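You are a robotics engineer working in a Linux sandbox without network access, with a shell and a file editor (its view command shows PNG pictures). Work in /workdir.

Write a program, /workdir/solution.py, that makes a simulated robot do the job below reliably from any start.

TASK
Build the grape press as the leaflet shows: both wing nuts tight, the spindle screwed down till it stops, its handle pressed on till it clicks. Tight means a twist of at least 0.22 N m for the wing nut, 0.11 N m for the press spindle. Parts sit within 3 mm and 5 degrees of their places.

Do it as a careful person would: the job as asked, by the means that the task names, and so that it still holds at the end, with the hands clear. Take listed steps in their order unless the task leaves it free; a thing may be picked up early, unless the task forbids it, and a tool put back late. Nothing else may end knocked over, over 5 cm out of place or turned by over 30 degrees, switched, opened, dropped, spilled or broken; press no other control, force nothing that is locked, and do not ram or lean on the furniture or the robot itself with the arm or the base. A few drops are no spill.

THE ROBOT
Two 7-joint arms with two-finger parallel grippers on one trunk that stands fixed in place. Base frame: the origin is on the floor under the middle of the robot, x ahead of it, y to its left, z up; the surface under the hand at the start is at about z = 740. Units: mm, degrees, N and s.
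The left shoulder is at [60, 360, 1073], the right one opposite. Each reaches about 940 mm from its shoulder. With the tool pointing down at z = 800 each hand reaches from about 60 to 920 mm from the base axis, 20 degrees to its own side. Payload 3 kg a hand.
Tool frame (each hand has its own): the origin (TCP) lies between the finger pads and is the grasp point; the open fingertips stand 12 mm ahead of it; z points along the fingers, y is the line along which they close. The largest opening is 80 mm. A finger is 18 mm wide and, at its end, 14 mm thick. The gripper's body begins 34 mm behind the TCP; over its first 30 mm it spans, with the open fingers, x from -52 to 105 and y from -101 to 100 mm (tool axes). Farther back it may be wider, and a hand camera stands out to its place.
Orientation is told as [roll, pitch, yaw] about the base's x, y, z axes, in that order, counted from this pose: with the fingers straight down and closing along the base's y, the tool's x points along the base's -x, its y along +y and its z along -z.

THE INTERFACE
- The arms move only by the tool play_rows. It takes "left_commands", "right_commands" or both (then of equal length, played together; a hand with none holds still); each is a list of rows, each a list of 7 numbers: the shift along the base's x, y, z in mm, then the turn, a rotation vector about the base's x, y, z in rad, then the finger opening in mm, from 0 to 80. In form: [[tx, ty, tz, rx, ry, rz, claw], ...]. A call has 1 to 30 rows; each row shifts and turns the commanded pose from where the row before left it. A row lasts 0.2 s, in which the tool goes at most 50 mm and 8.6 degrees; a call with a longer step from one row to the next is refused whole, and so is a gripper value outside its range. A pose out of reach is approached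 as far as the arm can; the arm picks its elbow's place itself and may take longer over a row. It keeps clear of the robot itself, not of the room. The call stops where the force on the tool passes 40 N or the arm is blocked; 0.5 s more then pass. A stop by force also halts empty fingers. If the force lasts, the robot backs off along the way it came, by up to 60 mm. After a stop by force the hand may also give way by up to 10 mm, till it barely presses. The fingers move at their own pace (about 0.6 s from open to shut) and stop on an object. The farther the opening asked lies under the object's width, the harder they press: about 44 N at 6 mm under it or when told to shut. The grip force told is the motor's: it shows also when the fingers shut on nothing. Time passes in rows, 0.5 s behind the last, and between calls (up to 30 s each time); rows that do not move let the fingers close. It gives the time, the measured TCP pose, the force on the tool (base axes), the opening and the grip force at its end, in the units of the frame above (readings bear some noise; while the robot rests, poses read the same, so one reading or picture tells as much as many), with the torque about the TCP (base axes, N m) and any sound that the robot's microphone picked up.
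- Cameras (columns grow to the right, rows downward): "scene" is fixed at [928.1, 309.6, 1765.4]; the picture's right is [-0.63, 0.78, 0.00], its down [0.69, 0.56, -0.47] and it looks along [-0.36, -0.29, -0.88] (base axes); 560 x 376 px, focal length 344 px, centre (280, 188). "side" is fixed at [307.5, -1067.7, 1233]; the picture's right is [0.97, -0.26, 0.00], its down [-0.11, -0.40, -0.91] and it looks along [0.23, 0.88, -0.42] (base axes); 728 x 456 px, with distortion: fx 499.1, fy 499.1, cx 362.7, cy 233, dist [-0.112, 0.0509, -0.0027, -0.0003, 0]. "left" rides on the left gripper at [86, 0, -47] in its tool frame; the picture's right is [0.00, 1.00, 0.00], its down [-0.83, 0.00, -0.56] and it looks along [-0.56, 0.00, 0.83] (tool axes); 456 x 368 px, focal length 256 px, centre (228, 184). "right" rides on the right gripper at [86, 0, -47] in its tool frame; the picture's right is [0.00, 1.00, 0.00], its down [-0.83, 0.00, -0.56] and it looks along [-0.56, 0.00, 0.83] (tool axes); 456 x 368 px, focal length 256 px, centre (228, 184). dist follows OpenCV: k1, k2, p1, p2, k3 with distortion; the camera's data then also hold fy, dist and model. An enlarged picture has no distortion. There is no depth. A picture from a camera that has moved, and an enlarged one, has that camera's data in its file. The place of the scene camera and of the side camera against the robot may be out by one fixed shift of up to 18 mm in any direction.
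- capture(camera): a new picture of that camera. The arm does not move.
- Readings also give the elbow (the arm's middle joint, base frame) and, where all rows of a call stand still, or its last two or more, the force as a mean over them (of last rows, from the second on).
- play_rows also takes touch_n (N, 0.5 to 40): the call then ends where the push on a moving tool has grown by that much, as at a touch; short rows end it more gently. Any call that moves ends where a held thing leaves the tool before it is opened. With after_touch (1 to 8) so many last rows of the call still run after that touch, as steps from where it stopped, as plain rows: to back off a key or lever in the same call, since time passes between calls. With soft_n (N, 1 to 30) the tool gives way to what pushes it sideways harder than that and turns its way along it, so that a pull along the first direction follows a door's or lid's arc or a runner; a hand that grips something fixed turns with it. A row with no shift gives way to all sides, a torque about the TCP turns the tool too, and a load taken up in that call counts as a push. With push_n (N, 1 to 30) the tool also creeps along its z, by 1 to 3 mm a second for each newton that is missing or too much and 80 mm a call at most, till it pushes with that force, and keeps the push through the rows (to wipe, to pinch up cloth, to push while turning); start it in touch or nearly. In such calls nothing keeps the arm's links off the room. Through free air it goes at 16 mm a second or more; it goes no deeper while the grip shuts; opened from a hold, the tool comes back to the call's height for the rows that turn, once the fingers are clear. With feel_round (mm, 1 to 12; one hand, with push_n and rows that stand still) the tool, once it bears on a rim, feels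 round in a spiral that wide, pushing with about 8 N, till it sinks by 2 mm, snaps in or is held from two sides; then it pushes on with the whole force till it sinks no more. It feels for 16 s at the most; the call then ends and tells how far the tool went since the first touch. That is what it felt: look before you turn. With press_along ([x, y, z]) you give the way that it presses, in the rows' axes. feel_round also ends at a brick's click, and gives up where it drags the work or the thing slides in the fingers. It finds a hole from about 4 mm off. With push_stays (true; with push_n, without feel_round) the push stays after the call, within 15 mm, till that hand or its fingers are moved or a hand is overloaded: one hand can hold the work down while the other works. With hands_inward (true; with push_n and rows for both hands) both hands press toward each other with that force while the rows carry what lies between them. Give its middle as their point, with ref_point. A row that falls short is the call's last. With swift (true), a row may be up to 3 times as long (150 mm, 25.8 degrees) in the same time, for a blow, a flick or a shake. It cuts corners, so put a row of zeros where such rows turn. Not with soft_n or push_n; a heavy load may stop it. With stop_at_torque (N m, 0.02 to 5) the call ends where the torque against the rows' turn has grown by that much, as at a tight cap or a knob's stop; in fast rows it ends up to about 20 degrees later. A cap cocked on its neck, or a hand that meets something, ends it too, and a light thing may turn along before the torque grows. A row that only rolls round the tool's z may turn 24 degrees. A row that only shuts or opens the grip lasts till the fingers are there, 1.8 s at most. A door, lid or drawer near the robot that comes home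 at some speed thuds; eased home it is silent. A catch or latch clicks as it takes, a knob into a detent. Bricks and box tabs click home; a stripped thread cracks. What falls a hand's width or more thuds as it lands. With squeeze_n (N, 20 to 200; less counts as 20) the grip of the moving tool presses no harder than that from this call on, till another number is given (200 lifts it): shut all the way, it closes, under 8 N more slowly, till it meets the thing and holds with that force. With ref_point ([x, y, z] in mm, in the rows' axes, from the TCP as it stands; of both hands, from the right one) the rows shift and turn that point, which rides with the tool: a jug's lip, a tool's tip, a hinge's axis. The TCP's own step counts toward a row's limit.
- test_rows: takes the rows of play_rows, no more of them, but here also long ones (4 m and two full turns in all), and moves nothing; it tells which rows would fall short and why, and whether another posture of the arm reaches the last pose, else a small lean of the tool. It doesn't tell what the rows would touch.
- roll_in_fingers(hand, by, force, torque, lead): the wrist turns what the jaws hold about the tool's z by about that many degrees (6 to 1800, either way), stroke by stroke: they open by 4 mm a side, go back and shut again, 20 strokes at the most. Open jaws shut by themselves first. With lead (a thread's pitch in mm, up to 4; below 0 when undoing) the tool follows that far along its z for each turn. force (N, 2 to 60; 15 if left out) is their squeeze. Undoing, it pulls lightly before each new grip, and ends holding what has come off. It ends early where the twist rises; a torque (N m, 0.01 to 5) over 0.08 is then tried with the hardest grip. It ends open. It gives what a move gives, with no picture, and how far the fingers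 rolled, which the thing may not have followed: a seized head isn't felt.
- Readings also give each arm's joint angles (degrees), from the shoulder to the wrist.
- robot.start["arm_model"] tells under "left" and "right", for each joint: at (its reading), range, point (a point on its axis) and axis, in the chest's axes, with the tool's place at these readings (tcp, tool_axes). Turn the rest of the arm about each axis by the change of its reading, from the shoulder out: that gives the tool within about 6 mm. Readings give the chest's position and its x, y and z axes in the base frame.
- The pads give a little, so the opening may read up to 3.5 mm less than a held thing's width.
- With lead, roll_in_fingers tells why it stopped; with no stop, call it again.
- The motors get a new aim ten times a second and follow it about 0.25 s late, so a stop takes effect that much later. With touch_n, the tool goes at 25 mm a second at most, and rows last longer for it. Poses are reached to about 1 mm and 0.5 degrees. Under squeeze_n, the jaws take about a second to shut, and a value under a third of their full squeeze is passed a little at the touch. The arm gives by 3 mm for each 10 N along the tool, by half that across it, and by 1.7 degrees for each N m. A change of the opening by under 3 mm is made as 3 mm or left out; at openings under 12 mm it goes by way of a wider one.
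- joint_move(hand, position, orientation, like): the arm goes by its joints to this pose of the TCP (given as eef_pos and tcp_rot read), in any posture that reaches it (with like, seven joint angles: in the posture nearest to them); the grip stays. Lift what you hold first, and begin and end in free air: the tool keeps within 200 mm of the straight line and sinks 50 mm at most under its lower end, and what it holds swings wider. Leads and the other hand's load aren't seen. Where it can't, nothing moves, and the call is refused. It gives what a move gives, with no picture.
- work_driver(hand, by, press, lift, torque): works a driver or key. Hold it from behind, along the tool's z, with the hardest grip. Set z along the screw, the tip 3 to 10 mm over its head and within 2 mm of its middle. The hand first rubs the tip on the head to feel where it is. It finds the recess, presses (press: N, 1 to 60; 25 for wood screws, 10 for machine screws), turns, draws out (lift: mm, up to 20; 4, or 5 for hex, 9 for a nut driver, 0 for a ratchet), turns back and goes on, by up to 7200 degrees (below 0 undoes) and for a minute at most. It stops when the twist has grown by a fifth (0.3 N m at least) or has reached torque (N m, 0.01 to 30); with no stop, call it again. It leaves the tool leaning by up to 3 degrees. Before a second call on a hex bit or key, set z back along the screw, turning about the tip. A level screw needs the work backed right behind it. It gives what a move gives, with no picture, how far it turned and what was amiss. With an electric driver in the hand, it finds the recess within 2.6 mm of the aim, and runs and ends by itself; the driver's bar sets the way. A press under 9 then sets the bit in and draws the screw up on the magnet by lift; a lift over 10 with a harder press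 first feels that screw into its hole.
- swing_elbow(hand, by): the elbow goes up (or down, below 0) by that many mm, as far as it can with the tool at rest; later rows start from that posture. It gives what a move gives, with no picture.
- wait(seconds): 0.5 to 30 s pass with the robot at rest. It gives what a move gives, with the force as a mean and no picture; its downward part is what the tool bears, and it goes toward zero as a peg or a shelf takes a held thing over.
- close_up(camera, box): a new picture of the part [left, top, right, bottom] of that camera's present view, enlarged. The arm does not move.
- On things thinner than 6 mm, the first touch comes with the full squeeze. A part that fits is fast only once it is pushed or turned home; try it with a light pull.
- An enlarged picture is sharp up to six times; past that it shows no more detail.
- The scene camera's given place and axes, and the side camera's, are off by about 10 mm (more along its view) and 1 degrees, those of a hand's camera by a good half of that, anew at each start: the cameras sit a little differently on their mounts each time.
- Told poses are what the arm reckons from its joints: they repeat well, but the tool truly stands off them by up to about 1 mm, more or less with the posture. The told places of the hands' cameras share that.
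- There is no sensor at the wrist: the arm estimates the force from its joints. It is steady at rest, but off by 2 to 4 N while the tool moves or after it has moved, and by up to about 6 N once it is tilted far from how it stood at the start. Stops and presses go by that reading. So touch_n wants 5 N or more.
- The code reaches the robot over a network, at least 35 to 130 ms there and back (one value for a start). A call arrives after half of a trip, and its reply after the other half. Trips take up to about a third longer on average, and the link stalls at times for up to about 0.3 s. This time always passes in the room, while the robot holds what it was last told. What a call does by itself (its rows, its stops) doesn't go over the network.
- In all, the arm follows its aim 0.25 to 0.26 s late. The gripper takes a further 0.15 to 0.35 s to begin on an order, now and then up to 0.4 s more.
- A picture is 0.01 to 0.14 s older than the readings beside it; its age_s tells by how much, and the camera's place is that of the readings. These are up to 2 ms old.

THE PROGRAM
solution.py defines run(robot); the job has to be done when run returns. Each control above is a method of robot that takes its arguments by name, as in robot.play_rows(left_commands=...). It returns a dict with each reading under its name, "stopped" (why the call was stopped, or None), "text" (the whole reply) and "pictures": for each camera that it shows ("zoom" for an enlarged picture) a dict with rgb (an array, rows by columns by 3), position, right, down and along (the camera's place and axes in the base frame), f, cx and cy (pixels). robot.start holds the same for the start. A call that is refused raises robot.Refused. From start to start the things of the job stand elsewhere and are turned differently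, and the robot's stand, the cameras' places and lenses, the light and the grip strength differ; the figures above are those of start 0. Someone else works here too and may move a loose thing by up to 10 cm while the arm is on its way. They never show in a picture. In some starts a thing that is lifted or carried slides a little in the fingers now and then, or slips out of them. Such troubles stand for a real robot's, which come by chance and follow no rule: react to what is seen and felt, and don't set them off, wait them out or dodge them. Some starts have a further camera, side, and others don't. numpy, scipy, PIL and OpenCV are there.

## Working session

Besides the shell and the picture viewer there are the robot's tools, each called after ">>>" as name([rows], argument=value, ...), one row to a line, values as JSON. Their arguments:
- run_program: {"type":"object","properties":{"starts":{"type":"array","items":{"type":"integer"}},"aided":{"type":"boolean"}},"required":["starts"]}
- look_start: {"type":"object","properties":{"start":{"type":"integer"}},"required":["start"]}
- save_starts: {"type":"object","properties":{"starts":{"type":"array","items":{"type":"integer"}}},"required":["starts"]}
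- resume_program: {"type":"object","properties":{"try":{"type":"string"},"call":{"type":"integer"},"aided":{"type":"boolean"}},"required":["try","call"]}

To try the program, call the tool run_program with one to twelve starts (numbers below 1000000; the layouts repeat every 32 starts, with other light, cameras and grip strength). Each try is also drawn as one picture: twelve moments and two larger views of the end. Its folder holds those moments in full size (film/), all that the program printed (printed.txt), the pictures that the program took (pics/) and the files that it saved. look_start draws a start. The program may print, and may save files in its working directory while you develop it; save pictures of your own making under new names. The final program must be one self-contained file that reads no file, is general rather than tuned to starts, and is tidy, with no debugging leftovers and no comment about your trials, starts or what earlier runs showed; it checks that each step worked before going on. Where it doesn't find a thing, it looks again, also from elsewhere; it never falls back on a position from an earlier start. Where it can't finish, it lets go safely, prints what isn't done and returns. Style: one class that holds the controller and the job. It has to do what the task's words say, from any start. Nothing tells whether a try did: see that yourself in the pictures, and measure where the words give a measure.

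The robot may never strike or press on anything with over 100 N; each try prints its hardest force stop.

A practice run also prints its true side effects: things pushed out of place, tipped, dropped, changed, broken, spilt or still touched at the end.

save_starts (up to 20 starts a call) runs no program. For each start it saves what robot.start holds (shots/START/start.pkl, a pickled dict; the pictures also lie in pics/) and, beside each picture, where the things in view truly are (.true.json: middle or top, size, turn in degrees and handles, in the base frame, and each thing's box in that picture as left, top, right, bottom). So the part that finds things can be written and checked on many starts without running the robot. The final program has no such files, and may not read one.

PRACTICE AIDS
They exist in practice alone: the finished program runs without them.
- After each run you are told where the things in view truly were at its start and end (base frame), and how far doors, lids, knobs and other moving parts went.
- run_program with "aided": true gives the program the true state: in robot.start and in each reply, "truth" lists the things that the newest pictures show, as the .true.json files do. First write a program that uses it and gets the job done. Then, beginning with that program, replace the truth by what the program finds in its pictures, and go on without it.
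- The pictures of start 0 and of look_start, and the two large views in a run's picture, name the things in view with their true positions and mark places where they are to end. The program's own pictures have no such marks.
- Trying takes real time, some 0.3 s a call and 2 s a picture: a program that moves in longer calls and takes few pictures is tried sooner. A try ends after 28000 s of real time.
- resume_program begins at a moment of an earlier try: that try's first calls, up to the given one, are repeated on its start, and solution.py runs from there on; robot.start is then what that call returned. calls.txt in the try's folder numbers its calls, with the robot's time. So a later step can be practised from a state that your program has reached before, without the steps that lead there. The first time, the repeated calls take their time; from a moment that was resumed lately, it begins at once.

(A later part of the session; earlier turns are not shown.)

```bash
cd /workdir; cat src/j_run.py src/h_job.py
```

```text
    # The job.

    def due(self):
        """The kind of part that the leaflet asks for next, or None."""
        return next((kind for kind in STEPS if self.open_places(kind)), None)

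    def missing(self):
        kinds = [thing.kind for thing in self.things()]
        return [kind for kind in PROOF for _ in range(COUNTS.get(kind, 1) - kinds.count(kind))]

    def note_seated(self):
        """Counts the loose parts that sit on their places as parts of the press."""
        for thing in list(self.loose):
            rise = (STEPS[thing.kind].entry - 5) * (thing.kind in DRIVEN)
            for place in self.open_places(thing.kind):
                if thing is not self.held and sits(thing.kind, thing.frame, place, rise):
                    self.forget(thing)
                    local = inverse(place) @ thing.frame
                    thing.frame = place @ shift(0, 0, np.clip(local[2, 3], 0, rise)) @ turn("z", heading(local[:, 0]) * (thing.kind == "nut"))
                    thing.place, thing.home = place, not rise
                    self.fixed.append(thing)
                    self.doubted = []
                    self.note(f"MOUNTED {thing.kind}")  #D

    def search(self):
        """Looks for what is missing, each time in another way."""
        self.searches += 1
        if self.searches % 3 == 2:
            self.look_round(self.first("base").frame[:3, 3])
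        else:
            self.look_everywhere(self.searches)

    def move_part(self, due):
        option = self.next_move(due)
        if option is None:
            stuck = next(thing for thing in self.loose if thing.kind == due)
            if stuck is not self.inspected:
                return self.inspect(stuck)
            self.lose(stuck, middle_of(stuck))
            raise RuntimeError(f"no {due} can be picked up")
        thing, move = option
        self.note(f"plan {thing.kind} {show(thing.frame)} {move.hand} lean {lean_of(thing.frame @ move.grip.frame):.0f} slide {move.slide.round()}" + (f" w{move.grip.width} /{lean_of(move.goal @ move.grip.frame):.0f} to {show(move.goal)} cost {move.cost:.0f}" if move.seat else " DRAG"))  #D
        if (tilt_of(thing.frame) > 5 or not thing.resting) and thing is not self.inspected:
            return self.inspect(thing)
        self.hover(move.hand, thing.frame @ move.grip.frame, move.grip.opening)
        if self.confirm(thing):
            self.inspected, thing.looks = None, 0
            thing.moves += 1
            if move.seat is None:
                return self.drag(thing, move)
            self.pick(thing, move)
            self.put(move)

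    def step(self):
        """Does the next thing that the job needs.  Tells whether there was one."""
        if self.bench is None:
            self.survey()
            return True
        self.note_seated()
        self.save()  #D
        due, missing = self.due(), self.missing()
        unfinished = next((thing for thing in self.fixed if thing.kind in STEPS and not thing.home), None)
        self.searches *= bool(missing)
        if self.held:
            self.held.moves += 1
            move = self.grips(self.held) and self.plan(self.held, self.held.kind == due and self.held.moves % 3 != 0)
            self.put(move) if move else self.set_down()
        elif self.doubts:
            self.look_round(self.doubts.pop())
        elif unfinished:
            self.screw_home(unfinished) if unfinished.kind in THREADS else self.press_home(unfinished)
        elif due is None:
            return False
        elif missing and not self.searches or not any(thing.kind == due for thing in self.loose):
            if self.searches >= 6:
                return False
            self.search()
        else:
            self.move_part(due)
        return True

    def recover(self):
        """After a trouble: gets the hand clear, and notes where to look."""
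        self.aim, barred = self.pose(), "out of reach" in self.reading["text"]
        gap, low = self.read("finger_gap"), self.over(self.aim)[2, 3] - self.aim[2, 3] > 5
        if self.held and gap < 1.2:
            self.lose(self.held, self.aim[:3, 3])
            self.held = None
        else:
            self.balks.append((self.hand, self.bound_for))
            self.doubts += [self.aim[:3, 3]] * bool(low and not self.held)
        if not self.held and not self.opening[self.hand]:
            self.jaws(min(gap + 9, 80))
        self.feel_toward(self.over(self.aim), 25)
        if barred:
            self.park()

    def undone(self):
        if self.bench is None:
            return list(STEPS)
        homes = [thing.kind for thing in self.fixed if thing.kind in STEPS and thing.home]
        return [kind for kind in STEPS if homes.count(kind) < COUNTS.get(kind, 1)]

    def run(self):
        troubles, upset = 0, False
        for _ in range(300):
            try:
                if upset:
                    self.recover()
                elif troubles > 24 or not self.step():
                    break
                upset = False
            except (RuntimeError, self.robot.Refused) as trouble:
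                self.note(f"TROUBLE {str(trouble)[:150]} @{traceback.extract_tb(trouble.__traceback__)[2].name}>{traceback.extract_tb(trouble.__traceback__)[-2].name}")  #D
                troubles, upset = troubles + 1, not upset
        with suppress(RuntimeError, self.robot.Refused):
            if self.held:
                self.set_down()
            self.park()
        print("Not done: " + ", ".join(self.undone()) if self.undone() else "The press is built.")


def run(robot):
    PressBuilder(robot).run()

    # Planning.

    def hold_cost(self, hand, tool, opening, relief, stroke=0):
        """What it costs to have a hand at a frame, to turn it there by a stroke and to lift it; inf where it can't be."""
        if lean_of(tool) > 61 or hand_headroom(relief, tool, opening) < -0.6:
            return np.inf
        joints = self.posture(hand, tool)
        aside = -1 if joints is None else self.room_aside(hand, tool, joints)
        if aside < 0:
            return np.inf
        wrist = wrist_skin(self.arms[hand], joints)
        if headroom(relief[1], wrist) < 5:
            return np.inf
        if any(self.posture(hand, shift(0, 0, rise) @ tool, 2) is None for rise in (90, max(0, 1000 - tool[2, 3]))):
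            return np.inf
        turned = joints if not stroke else self.posture(hand, nudged(tool, np.radians([0, 0, 0, 0, 0, -stroke]), tool[:3, 3]))
        if turned is None or abs(turned[6] - joints[6]) > np.pi:
            return np.inf
        limits = np.degrees(np.abs(self.arms[hand].limits - np.array([joints, turned])[..., None]).min(axis=(0, 2)))
        strain = max(0, 25 - (limits - (0, 0, 0, 20, 0, 0, 0)).min())
        tight = sum(hand_headroom(relief, tool, opening, grade) < -0.6 for grade in (1, 2))
        return (3 * tight + 0.2 * strain + 0.2 * max(0, 30 - headroom(relief[3], wrist)) + 0.15 * max(0, 60 - aside)
                + self.balk_cost(hand, tool))

    def picks(self, thing, suits, relief, slides):
        """The ways to pick a thing up with the grips that suit, each with the least that it costs; cheapest first."""
        if thing is self.held:
            yield from [Item(hand=self.hand, grip=thing.grip, slide=np.zeros(3), least=0, cost=0)] * bool(suits(thing.grip))
            return
        options = []
        for grip in filter(suits, all_grips(thing.kind)):
            tool = thing.frame @ grip.frame
            if tool[2, 2] < -0.49 and abs(tool[2, 1]) < 0.57:
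                least = grip.cost + 0.12 * lean_of(tool) + 12 * abs(tool[2, 1])
                options += [(least + 2 * (hand != self.hand), hand, grip) for hand in HANDS
                            if np.linalg.norm(carry(tool, (0, 0, -207)) - self.arms[hand].shoulder) < 810]
        for least, hand, grip in sorted(options, key=lambda option: option[0]):
            fitted = grip_with_room(thing, grip, relief)
            cost = self.hold_cost(hand, thing.frame @ fitted.frame, fitted.opening, relief) if fitted else np.inf
            for slide in slides * bool(cost < np.inf):
                if not slide.any() or self.hold_cost(hand, shift(slide) @ thing.frame @ fitted.frame, grip.width, relief) < np.inf:
                    yield Item(hand=hand, grip=fitted, slide=slide, least=least, cost=least + cost + fitted.cost - grip.cost)
                    break

    def best_move(self, kind, picks, seats, relief):
        """The cheapest of the picks together with a seat that it reaches, or None."""
        best, costs = Item(cost=np.inf), {}
        for pick in picks if seats else ():
            if pick.least + 1.5 + min(seat.cost for seat in seats) > best.cost:
                break
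            opening = pick.grip.width + 9
            for seat in seats * hand_passes(seats[0].frame, kind, pick.grip.frame, opening):
                for yaw in seat.yaws:
                    goal = seat.frame @ turn("z", yaw)
                    tool = goal @ pick.grip.frame
                    least = pick.cost + seat.cost + 0.12 * lean_of(tool)
                    if least + 0.5 < best.cost:
                        key = pick.hand, opening, (np.round(tool, 1) + 0.0).tobytes()
                        if key not in costs:
                            costs[key] = self.hold_cost(pick.hand, tool, opening - 1, relief, seat.stroke)
                        if least + costs[key] < best.cost and least + costs[key] + seat.onward() < best.cost:
                            best = Item(**{**vars(pick), "seat": seat, "goal": goal, "cost": least + costs[key] + seat.onward()})
        return best if best.cost < np.inf else None

    def open_places(self, kind):
        """The places on the press that still lack a part of this kind."""
        taken = [thing.frame[:2, 3] for thing in self.fixed if thing.kind == kind]
        places = [self.first("base").frame @ place for place in STEPS[kind].places]
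        return [place for place in places if all(np.linalg.norm(place[:2, 3] - other) > 15 for other in taken)]

    def press_to_come(self, kind):
        """The parts that the press will have gained when the last one of a kind is due."""
        kinds = list(STEPS)[:list(STEPS).index(kind) + (kind in COUNTS)]
        return [Item(kind=earlier, frame=place) for earlier in kinds for place in self.open_places(earlier)]

    def press_seats(self, kind):
        step = STEPS[kind]
        return [Item(place=place, frame=place @ shift(0, 0, step.stop), entry=step.entry - step.stop, cost=0, onward=lambda: 0,
                     yaws=ROUND if kind in ("nut", *ALIKE) else (0, 180), stroke=FIRST_STROKE * (kind in THREADS))
                for place in self.open_places(kind)]

    def mounting_hands(self, thing):
        """The hands that could take a part to the press, were it well placed for them."""
        grips = [Item(**{**vars(grip), "frame": grip.frame @ shift(0, 0, -2)}) for grip in all_grips(thing.kind)
                 if grip.mounts and grip.pitch < 16][:20]
        return [hand for hand in HANDS if self.best_move(thing.kind, [Item(hand=hand, grip=grip, least=0, cost=0) for grip in grips],
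                                                         self.press_seats(thing.kind), self.relief(thing))]

    def bench_seats(self, thing, rest):
        """Free places on the bench where a thing can rest so, and from where a hand can take it on to the press."""
        body, base = SHAPES[thing.kind], self.first("base").frame[:3, 3]
        relief = relief_of(self.things(thing) + self.press_to_come(thing.kind))
        hands = self.mounting_hands(thing) or HANDS
        middle = carry(rest, body.middle) * (1, 1, 0)
        spots, spare = free_spots(relief, self.bench, np.linalg.norm((carry(rest, body.corners) - middle)[:, :2], axis=1).max())
        reaches = np.array([np.linalg.norm(spots - self.arms[hand].shoulder[:2], axis=1) for hand in hands])
        strain = np.abs(reaches - 540).min(axis=0)
        from_press, from_here = (np.linalg.norm(spots - point[:2], axis=1) for point in (base, middle_of(thing)))
        costs = (0.1 * np.maximum(100 - spare, 0) + 0.006 * (from_press + from_here) + 0.02 * np.maximum(strain - 60, 0)
                 + 0.1 * np.maximum(230 - from_press, 0) + 0.2 * np.maximum(100 - from_here, 0) + 1000 * (strain > 200))
        costs += sum(100 * (np.linalg.norm(spots - spot, axis=1) < 100) for spot in self.shunned)
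        grips = sorted(all_grips(thing.kind), key=lambda grip: max(lean_of(rest @ grip.frame), grip.pitch) + 3 * grip.cost
                       + 100 * abs((rest @ grip.frame)[2, 1]))[:2]

        def onward(frame):
            fitted = filter(None, (grip_with_room(Item(kind=thing.kind, frame=frame), grip, relief) for grip in grips))
            return min([self.hold_cost(hand, frame @ grip.frame, grip.opening, relief) for grip in fitted for hand in hands] + [40])

        seats = []
        while len(seats) < 120 and costs.min(initial=1000) < 1000:
            spot = spots[costs.argmin()]
            for yaw in range(0, 360, 30):
                frame = shift(*spot, BENCH_Z) @ turn("z", yaw) @ shift(-middle) @ rest
                seats.append(Item(place=None, frame=frame, entry=0, cost=costs.min(), onward=cache(partial(onward, frame)), yaws=(0,), stroke=0))
            costs[np.linalg.norm(spots - spot, axis=1) < 90] = 1000
        return seats

    def plan(self, thing, mount):
        """The next move for a thing: to its place if that is asked for and can be, else to where it is better to take.
        None where it can't be picked up."""
        kind, relief = thing.kind, self.relief(thing)
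        slides = ways_out(thing, self.fixed, self.loose) if thing is not self.held else []
        if mount:
            move = self.best_move(kind, self.picks(thing, lambda grip: grip.mounts, relief, slides), self.press_seats(kind), relief)
            if move:
                return move
        rests = [tidied(kind, rest) for rest in probes_of(kind).rests if kind != "spindle" or 60 < tilt_of(rest) < 95]
        rests = [max(rest, rest @ turn("z", 180), key=lambda way: way[2, :3] @ thing.frame[2, :3]) for rest in rests]
        nearest = max(rests, key=lambda rest: rest[2, :3] @ thing.frame[2, :3])
        for rest in sorted((rest for rest in rests if rest is nearest or tilt_of(rest) < tilt_of(thing.frame) - 45), key=tilt_of):
            picks = list(islice(self.picks(thing, lambda grip: lean_of(rest @ grip.frame) < 61 and abs((rest @ grip.frame)[2, 1]) < 0.57,
                                           relief, slides), 12))
            move = picks and self.best_move(kind, picks, self.bench_seats(thing, rest), relief)
            if move:
                return move
        return None

    def ease_of(self, thing, others):
        """The least that it costs to pick a thing up from among some others."""
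        picks = self.picks(thing, lambda grip: True, relief_of(others), ways_out(thing, self.fixed, []))
        return min((pick.cost for pick in islice(picks, 10)), default=np.inf)

    def gets_shut_in(self, thing):
        """Whether the growing press will make a part much harder to pick up."""
        if thing.shut_in is None:
            later = self.ease_of(thing, self.fixed + self.press_to_come(thing.kind))
            thing.shut_in = later > 9 and later >= self.ease_of(thing, self.fixed) + 4
        return thing.shut_in

    def plan_drag(self, thing):
        """A move that drags a thing, under the shut fingertips, to where it can be picked up.  Or None."""
        relief, points, near = self.relief(thing), skin_of(thing), neighbours(thing, self.things(), 110)
        touches = list(islice(((hand, tool) for tool in touches_on(thing) for hand in HANDS
                               if self.hold_cost(hand, tool, 0, relief) < np.inf), 40))
        room = cv2.distanceTransform(np.uint8(relief[0] < points[:, 2].min() + 3), cv2.DIST_L2, 3) * CELL
        slides = [length * turn("z", yaw)[:3, 0] for length in (25, 45, 75) for yaw in range(0, 360, 20)]
        slides.sort(key=lambda slide: 0.15 * np.linalg.norm(slide) - np.minimum(room[cells_of(points + slide)], 40).mean())
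        for slide in slides:
            ways = (touch for touch in touches if all(
                self.hold_cost(touch[0], shift(share * slide) @ touch[1], 0, relief) < np.inf for share in (1, 0.3, 0.6)))
            if inside_by(self.bench, points + slide).min() > 20 and slides_free(points, slide, near) and (way := next(ways, None)):
                if self.ease_of(Item(kind=thing.kind, frame=shift(slide) @ thing.frame), self.fixed) < np.inf:
                    return Item(hand=way[0], grip=Item(frame=inverse(thing.frame) @ way[1], opening=0), slide=slide, seat=None)
        return None

    def move_toward(self, thing, due, depth):
        """The thing to move, with its move, so as to get on with a thing: itself, or what is in its way.  Or None."""
        close = neighbours(thing, self.loose, 110)
        in_way = [other for other in neighbours(thing, close, 60) if catches_on(skin_of(thing), other, 0)]
        if not in_way:
            move = self.plan(thing, thing.kind == due)
            if not move and depth and self.ease_of(thing, self.fixed) == np.inf:
                move = self.plan_drag(thing)
            if move:
                return thing, move
            if depth and self.ease_of(thing, self.fixed) < self.ease_of(thing, self.things(thing)):
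                in_way = sorted(close, key=lambda other: self.ease_of(thing, [one for one in self.things(thing) if one is not other]))
        options = (self.move_toward(other, due, depth - 1) for other in in_way if depth and other.moves < 3)
        return next(filter(None, options), None)

    def next_move(self, due):
        """The thing to move next, with its move, while parts of a kind are due.  Or None."""
        parts = [thing for thing in self.loose if thing.kind == due]
        for thing in sorted(filter(self.gets_shut_in, self.loose), key=lambda thing: thing.kind != due):
            option = self.move_toward(thing, due, 2)
            if option:
                return option
        options = list(filter(None, (self.move_toward(thing, due, 0) for thing in parts if tilt_of(thing.frame) < 20)))
        if options:
            return min(options, key=lambda option: option[1].cost + 5 * (option[1].hand != self.hand) + 30 * (option[1].seat.place is None))
        return next(filter(None, (self.move_toward(thing, due, depth) for depth in (0, 2) for thing in parts)), None)
```

```bash
cd /workdir; cat src/g_robot.py
```

```text
# Camera stops of the survey as (x, y, yaw) from the press base, for the left hand and mirrored for the right.
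SURVEY = [(-250, 490, -40), (-250, 260, 0), (-60, 350, 0), (-10, 540, -90), (170, 440, -140), (130, 230, -175),
          (120, 260, -70), (30, 130, 55), (-220, 60, 50), (-150, 230, -80)]
# Views of the base that calibrate a camera: the hand's yaw from the arm's direction, its pitch and the distance.
CALIBRATION = [(-180, 5, 330), (-115, 25, 290), (-45, 0, 340), (25, 15, 300), (90, 10, 330)]


class PressBuilder:
    """Builds the grape press with the robot's two hands, one at work at a time."""

    def __init__(self, robot):
        self.robot = robot
        self.reading = dict(robot.start)
        self.arms = {hand: arm_of(robot.start["arm_model"][hand], robot.start["chest position"]) for hand in HANDS}
        self.opening = {hand: 80.0 for hand in HANDS}
        self.mount = {hand: np.eye(4) for hand in HANDS}
        self.tint = {hand: bench_tint([robot.start["pictures"][hand]["rgb"]]) for hand in HANDS}
        self.hand, self.held = "right", None
        self.aim = self.pose()
        self.fixed, self.loose, self.bench = [], [], None
        self.mapped, self.inspected, self.heard = None, None, ""
        self.doubts, self.doubted, self.shunned, self.searches = [], [], [], 0
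        self.bound_for, self.balks = self.aim, []

    # What is known of the scene.

    def things(self, but=None):
        return [thing for thing in self.fixed + self.loose if thing is not but]

    def first(self, kind):
        return next((thing for thing in self.fixed if thing.kind == kind), None)

    def relief(self, but=None):
        key = b"".join(thing.frame.tobytes() for thing in self.things(but))
        if self.mapped is None or self.mapped[0] != key:
            self.mapped = key, relief_of(self.things(but))
        return self.mapped[1]

    # Moving the hand that is at work.

    def call(self, control, **arguments):
        reply = getattr(self.robot, control)(**arguments)
        self.reading.update(reply)
        self.heard += str(reply.get("heard") or "")
        self.trace(control, arguments, reply)  #D
        return reply

    def read(self, name):
        return np.array(self.reading[f"{self.hand}_{name}"])

    def pose(self):
        rotation = Rotation.from_euler("xyz", self.read("tcp_rot"), degrees=True)
        return shift(self.read("eef_pos")) @ spin(rotation.as_rotvec()) @ DOWN

    def play(self, frames, rest=0, **options):
        """Moves the tool's aim through the frames and lets it rest for some rows.  Tells why it was stopped, or None."""
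        opening = self.opening[self.hand]
        rows = rows_of(self.aim, frames, opening) + [[0.0] * 6 + [opening]] * rest
        for first in range(0, len(rows), 30):
            reply = self.call("play_rows", **{self.hand + "_commands": rows[first:first + 30]}, **options)
            if reply["stopped"] or "out of reach" in reply["text"]:
                self.aim = self.pose()
                if not reply["stopped"]:
                    raise RuntimeError("the arm fell short")
                return reply["stopped"]
        self.aim = self.pose() if "push_n" in options else [self.aim, *frames][-1]
        return None

    def jaws(self, opening):
        self.opening[self.hand] = float(opening)
        self.play([], rest=1)

    def feel_toward(self, goal, force=8):
        """Moves slowly in a straight line, slowest near its end.  Tells whether it touched something."""
        frames = path(self.aim, goal, 2.5)
        return bool(self.play(frames[3:-6:4] + frames[-6:], touch_n=force))

    def glide(self, frames, rest=0):
        """Moves through free air, and raises where the tool does not arrive."""
        goal = [self.aim, *frames][-1]
        for _ in range(3):
            stopped = self.play(frames, rest)
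            miss = max(gap_between(self.pose(), goal), 1.5 * angle_between(self.pose(), goal))
            if stopped or not 2 < miss < 15:
                break
            self.aim = self.pose()
            frames = path(self.aim, goal, 10)
        if stopped or miss > 5:
            raise RuntimeError(stopped or "the arm is held up")

    def posture(self, hand, frame, margin=6.0):
        return posture_for(self.arms[hand], SIDE[hand], frame, margin)

    def room_aside(self, hand, tool, joints):
        """How much room a hand and its wrist have to spare beside the two shoulders."""
        body, wrist = carry(tool, hand_skin(50)[1][::5])[:, :2], arm_pose(self.arms[hand], joints)[2][5][:2]
        own, other = (self.arms[side].shoulder[:2] for side in sorted(HANDS, key=lambda side: side != hand))
        return min(np.linalg.norm(body - own, axis=1).min() - 115, np.linalg.norm(body - other, axis=1).min() - 140,
                   np.linalg.norm(wrist - other) - 265)

    def balk_cost(self, hand, tool):
        """A cost for each time that the hand has had trouble at such a frame, or near it."""
        aways = [(np.linalg.norm((frame - tool)[:2, 3]), angle_between(frame, tool)) for side, frame in self.balks if side == hand]
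        return sum(12 * (gap < 30 and angle < 25) + 3 * (gap < 100) for gap, angle in aways)

    def within_reach(self, frame):
        """The frame, moved toward or away from the shoulder as far as the arm needs."""
        outward = turn("z", bearing(self.arms[self.hand], frame))[:3, 0]
        moved = (shift(outward * step) @ frame for step in sorted(range(-400, 201, 20), key=abs))
        return next((near for near in moved if self.posture(self.hand, near, 12) is not None), None)

    def safe_level(self):
        """The level that is over all loose things, wherever they may be."""
        if self.first("leaflet") is None:
            return BENCH_Z + 290
        tops = [carry(thing.frame, SHAPES[thing.kind].corners)[:, 2].max() for thing in self.loose if thing is not self.held]
        tops += [BENCH_Z + SHAPES[kind].corners[:, 2].max() for kind in ("stand", *self.missing())]
        return min(max(tops), BENCH_Z + 95) + 20

    def over(self, frame, more=0):
        """The frame, raised till the arm and what it holds are well over everything, or by more than that."""
        points = [*hand_skin(round(max(self.opening[self.hand], 50)))]
        if self.held:
            points.append(carry(inverse(self.held.grip.frame), SHAPES[self.held.kind].skin))
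        points = carry(frame, np.vstack(points))
        joints = self.posture(self.hand, frame)
        if joints is not None:
            points = np.vstack([points, wrist_skin(self.arms[self.hand], joints)])
        rise = max(self.safe_level() - points[:, 2].min(), -headroom(self.relief(self.held)[-1], points))
        return shift(0, 0, max(0, rise + more)) @ frame

    def travel(self, goal, rest=0):
        """Takes the tool round the shoulder and over all that is in the way, to a frame that is over everything."""
        start, posture, self.bound_for = self.aim, self.posture(self.hand, goal), goal
        roll = 0.0 if posture is None else np.degrees(posture[6]) - self.read("joint angles")[6]
        frames = [start, *path(start, goal, 38, SIDE[self.hand] * roll, self.arms[self.hand])]
        rises, rows = np.array([self.over(frame)[2, 3] - frame[2, 3] for frame in frames]), np.arange(len(frames))
        needs = np.where(rises > 2, rises + [frame[2, 3] for frame in frames], 0)
        heights = (needs - 25 * np.maximum(np.abs(rows - rows[:, None]) - 1, 0)).max(axis=1)
        frames = [shift(0, 0, max(0, height - frame[2, 3])) @ frame for frame, height in zip(frames, heights)]
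        self.glide(path(start, frames[0], 20) + frames[1:] + path(frames[-1], goal, 20), rest)
        if self.wound_up() > 20:
            self.raise_elbow(rest)

    def raise_elbow(self, rest):
        """Swings the elbow up.  The tool dips while it swings, so it is lifted for that."""
        start = self.aim
        self.glide(path(start, self.over(start, 50), 20))
        with suppress(self.robot.Refused):
            self.call("swing_elbow", hand=self.hand, by=400)
        self.glide(path(self.aim, start, 20), rest)

    def wound_up(self):
        """How far the shoulder's joints are from those of the easy posture."""
        easy = self.posture(self.hand, self.aim)
        return 0.0 if easy is None else np.abs(np.degrees(easy) - self.read("joint angles"))[:3].max()

    def park(self):
        """Takes the hand out of the way and unwinds the arm.  Where the usual way is barred, the arm goes by its joints."""
        goal = tool_frame((250, 680 * SIDE[self.hand], 1130))
        try:
            self.travel(goal)
        except RuntimeError:
            self.play(path(self.aim, shift(0, 0, max(0, goal[2, 3] - self.aim[2, 3])) @ self.aim, 20))
        if self.aim[2, 3] > goal[2, 3] - 30 and (self.wound_up() > 20 or gap_between(self.aim, goal) > 5):
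            with suppress(self.robot.Refused):
                self.call("joint_move", hand=self.hand, position=goal[:3, 3].tolist(), orientation=[0, 0, 0],
                          like=np.degrees(self.posture(self.hand, goal)).tolist())
            self.aim = self.pose()
        if gap_between(self.aim, goal) > 30:
            raise RuntimeError("the arm does not get out of the way")

    def work_with(self, hand):
        if hand != self.hand or self.wound_up() > 70:
            self.park()
        if hand != self.hand:
            self.hand = hand
            self.aim = self.pose()

    # Looking.

    def view_of(self, picture):
        view = make_view(picture, self.tint[self.hand], self.mount[self.hand])
        view.screens = [(FINGERS[side], self.pose() @ shift(0, side * self.read("finger_gap") / 2, 0)) for side in (-1, 1)]
        return view

    def snap(self):
        return self.view_of(self.call("capture", camera=self.hand)["pictures"][self.hand])

    def enlarge(self, box):
        return self.view_of(self.call("close_up", camera=self.hand, box=[float(edge) for edge in box])["pictures"]["zoom"])

    def fine_view(self):
        view = self.snap()
        width, height = view.size // 2
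        return mosaic(view, [self.enlarge((left, top, left + width, top + height)) for left in (0, width) for top in (0, height)])

    def zoom_on(self, view, points, border=6):
        """An enlarged picture of the part of a view that holds the points."""
        pixels = np.clip(project(view, points)[0], 0, view.size)
        low, high = pixels.min(0) - border, pixels.max(0) + border
        size = view.size * np.clip(((high - low) / view.size).max(), 1 / 5, 1)
        if size[0] > 0.85 * view.size[0]:
            return view
        corner = np.clip((low + high - size) / 2, 0, view.size - size)
        zoom = self.enlarge((*corner, *(corner + size)))
        (left, top), (right, bottom) = np.round([corner, corner + size]).astype(int)
        zoom.bench[0] = view.bench[0] + np.log((zoom.rgb.mean() + 6) / (view.rgb[top:bottom, left:right].mean() + 6))
        return zoom

    def stops_round(self, points, distance, count, but=None):
        """Frames of the tool whose camera sees the points, from directions as unlike as can be."""
        middle, options = points.mean(axis=0), []
        for yaw in range(0, 360, 30):
            for pitch in (15, -10, 35):
                tool = self.over(tool_for_sight(middle, distance, yaw, pitch))
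                joints, eye = self.posture(self.hand, tool, 12), carry(tool, CAMERA)
                if joints is not None and unit(middle - eye) @ tool[:3, :3] @ SIGHT > 0.92 and self.room_aside(self.hand, tool, joints) > 40:
                    seen = unhidden(Item(frame=shift(eye)), points, placed(self.things(but))).mean()
                    worth = seen + 0.3 * (pitch == 15) - 0.1 * self.balk_cost(self.hand, tool)
                    options.append(Item(tool=tool, sight=unit(middle - eye), roll=joints[6], merit=worth))
        chosen = []
        for _ in range(min(count, len(options))):
            chosen.append(max(options, key=lambda stop: stop.merit + 2 * min(
                [np.linalg.norm(stop.sight - other.sight) for other in chosen] + [0.6])))
        return [stop.tool for stop in sorted(chosen, key=lambda stop: stop.roll, reverse=self.read("joint angles")[6] > -45)]

    def nearest_hand(self, point):
        """The hand that is best placed to look at a point."""
        return min(HANDS, key=lambda hand: np.linalg.norm(self.arms[hand].shoulder - point) - 150 * (hand == self.hand))

    def go_look(self, stop):
        """Travels to a stop of the camera, or as far as the arm gets."""
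        try:
            self.travel(stop, rest=3)
        except RuntimeError:
            if self.reading["stopped"]:
                raise
            self.balks.append((self.hand, stop))
            self.play([], rest=3)

    def locate_base(self):
        """Where the red pan of the press stands out as a disc."""
        grid = np.dstack(np.meshgrid(np.arange(150, 950, 4.0), np.arange(-600, 600, 4.0), BENCH_Z + 57))
        radius = np.hypot(*np.mgrid[-28:29, -28:29])
        disc, ring = radius < 19, (radius > 22) & (radius < 28)
        for hand, y in (("left", 30), ("right", -30), ("right", -330), ("left", 330)):
            self.work_with(hand)
            self.go_look(tool_for_camera((530, y, 1290), 0, 32))
            view = self.snap()
            self.tint[hand] = view.bench[1:] = bench_tint([view.raw])
            pixels = project(view, grid)[0]
            red = cv2.remap(paint_likeness(RED, tones(smoothed(view.rgb, 1)) - view.bench), np.float32(pixels), None, cv2.INTER_LINEAR)
            scores = cv2.filter2D(red * in_picture(view, pixels), -1, disc / disc.sum() - ring / ring.sum())
            if scores.max() > 0.4:
                return grid.reshape(-1, 3)[scores.argmax()]
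        raise RuntimeError("the press base is not in sight")

    def survey_views(self, middle, variant=0):
        """Fine views of the bench on the working hand's side of the press; each variant has stops of its own."""
        side, views = SIDE[self.hand], []
        stops = SURVEY + np.random.default_rng(variant).uniform(-1, 1, (len(SURVEY), 3)) * (70, 70, 25) * bool(variant)
        for x, y, yaw in stops[::1 if abs(self.pose()[1, 3] - middle[1]) > 350 else -1]:
            stop = self.within_reach(tool_for_camera((middle[0] + x, middle[1] + side * y, 1135), side * yaw, 14))
            if stop is not None:
                self.go_look(self.over(stop))
                views.append(self.fine_view())
        return views

    def calibration_views(self, middle):
        side, views = SIDE[self.hand], []
        for yaw, pitch, distance in CALIBRATION[::-side]:
            stop = tool_for_sight(middle, distance, heading(middle - self.arms[self.hand].shoulder) + side * yaw, pitch)
            stop = self.within_reach(self.over(stop))
            if stop is not None:
                self.go_look(stop)
                views.append(self.snap())
                views.append(self.zoom_on(views[-1], middle + lathe((85, 0))))
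        return views

    def survey(self):
        """Finds the base, calibrates both cameras on it, and finds the bench and all that is on it."""
        middle, views, bases = self.locate_base(), [], []
        for hand in sorted(HANDS, key=lambda hand: hand != self.hand):
            self.work_with(hand)
            if views:
                wide, near = self.survey_views(middle), self.calibration_views(middle)
            else:
                near, wide = self.calibration_views(middle), self.survey_views(middle)
            self.tint[hand] = bench_tint([view.raw for view in wide])
            for view in near + wide:
                view.bench[1:] = self.tint[hand]
            bases.append(calibrate(list({id(view): view for view in near + wide}.values()), shift(*middle[:2], BENCH_Z)))
            self.note(f"calibrated {hand} {show(bases[-1].frame)} {bases[-1].score:.2f}")  #D
            if bases[-1].score < 0.42:
                raise RuntimeError("the press base does not look as it should")
            self.mount[hand] = inverse(wide[0].told) @ wide[0].frame
            views += wide + near[::2]
        base = shift(*np.mean([found.frame[:2, 3] for found in bases], axis=0), BENCH_Z)
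        base = base @ turn("z", np.mean([heading(found.frame[:, 0]) for found in bases]))
        self.bench = bench_top(views, base)
        self.fixed = [Item(kind="base", frame=base, resting=True), *find_leaflet(views, base)]
        self.take_stock(views, *self.bench)

    def take_stock(self, views, low, high, top=112):
        """Checks the loose things between two corners against the views, and looks there for what is missing."""
        for thing in list(self.loose):
            if inside_by((low, high), middle_of(thing)) > 20:
                near = best_views(views, carry(thing.frame, probes_of(thing.kind).inner[:12]), 6)
                seen = prove(near, thing, 4, placed(self.things(thing)), 250)
                if seen.score < 0.7 * PROOF[thing.kind]:
                    self.note(f"gone {thing.kind} {show(thing.frame)} {seen.score:.2f}")  #D
                    self.forget(thing)
        low, high = np.maximum(low, self.bench[0]), np.minimum(high, self.bench[1])
        box, strictness = (np.r_[low, BENCH_Z], np.r_[high, BENCH_Z + top]), 1 - 0.05 * self.searches
        for thing in find_things(views, self.missing(), self.things(), self.bench, *box, strictness):
            thing.frame, thing.shut_in, thing.moves, thing.looks = tidied(thing.kind, thing.frame), None, 0, 0
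            (self.fixed if thing.kind in FIXTURES else self.loose).append(thing)
            self.note(f"found {thing.kind} {show(thing.frame)} {thing.score:.2f} {'' if thing.resting else 'free'}")  #D

    def forget(self, thing):
        self.loose = [other for other in self.loose if other is not thing]

    def lose(self, thing, point):
        """Forgets where a thing is, and notes where to look for it."""
        self.forget(thing)
        self.doubts.append(point)

    def look_round(self, point):
        """Takes stock of the things round a point."""
        self.work_with(self.nearest_hand(point))
        self.opening[self.hand], views = 80.0, []
        for stop in self.stops_round(np.r_[point[:2], BENCH_Z + 30] + lathe((90, 0), sides=8), 360, 5):
            self.go_look(stop)
            views.append(self.fine_view())
        self.keep("round", views, point)  #D
        by_press = np.linalg.norm((point - self.first("base").frame[:3, 3])[:2]) < 220
        self.take_stock(views, point[:2] - 160, point[:2] + 160, 250 if by_press else 112)

    def look_everywhere(self, variant):
        views = []
        for hand in sorted(HANDS, key=lambda hand: hand != self.hand):
            self.work_with(hand)
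            self.opening[hand] = 80.0
            views += self.survey_views(self.first("base").frame[:3, 3], variant)
        self.keep("everywhere", views)  #D
        self.take_stock(views, *self.bench)

    def close_view(self, thing):
        return self.zoom_on(self.snap(), carry(thing.frame, SHAPES[thing.kind].corners), 16)

    def bar_for(self, kind):
        """The least score of a close look.  It sinks where parts of a kind fail it, for the light may be poor."""
        return PROOF[kind] * (1.2 - 0.12 * min(self.doubted.count(kind), 3))

    def inspect(self, thing):
        """Corrects a loose thing's frame by looks from three sides.  Raises where it isn't there."""
        self.work_with(self.nearest_hand(middle_of(thing)))
        views = []
        for stop in self.stops_round(carry(thing.frame, probes_of(thing.kind).inner[:30]), 210, 3, thing):
            self.go_look(stop)
            views.append(self.close_view(thing))
        others = placed(self.things(thing))
        seen = max((prove(views, guess, reach, others) for guess in [thing, *lookalikes(thing)] for reach in (3, 9)), key=merit)
        self.keep("inspect", views, thing, seen)  #D
        self.note(f"inspect {thing.kind} {seen.score:.2f} {show(thing.frame)} -> {show(seen.frame)} {len(views)} {'' if seen.resting else 'free'}")  #D
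        if seen.score < self.bar_for(thing.kind):
            self.doubted.append(thing.kind)
            self.lose(thing, middle_of(thing))
            raise RuntimeError(f"the {thing.kind} is not where it was")
        thing.frame, thing.resting, self.inspected = tidied(thing.kind, seen.frame), seen.resting, thing

    def confirm(self, thing):
        """Checks a loose thing's frame by one close look, or by more where that leaves a doubt.  Tells whether it held good."""
        view, others = self.close_view(thing), placed(self.things(thing))
        near, far = (prove([view], thing, reach, others) for reach in (2.5, 9))
        moved = far.score > near.score + 0.1
        self.keep("confirm", [view], thing, far if moved else near)  #D
        self.note(f"confirm {thing.kind} {near.score:.2f} {delta(thing.frame, near.frame)} far {far.score:.2f} {delta(thing.frame, far.frame)}")  #D
        thing.looks += 1
        if thing is self.inspected and thing.looks > 2:
            return True
        if moved or near.score < self.bar_for(thing.kind) * (0.5 if thing is self.inspected else 1):
            self.inspect(thing)
            return False
        if thing.resting and thing is not self.inspected:
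            thing.frame = tidied(thing.kind, near.frame)
        return True
```

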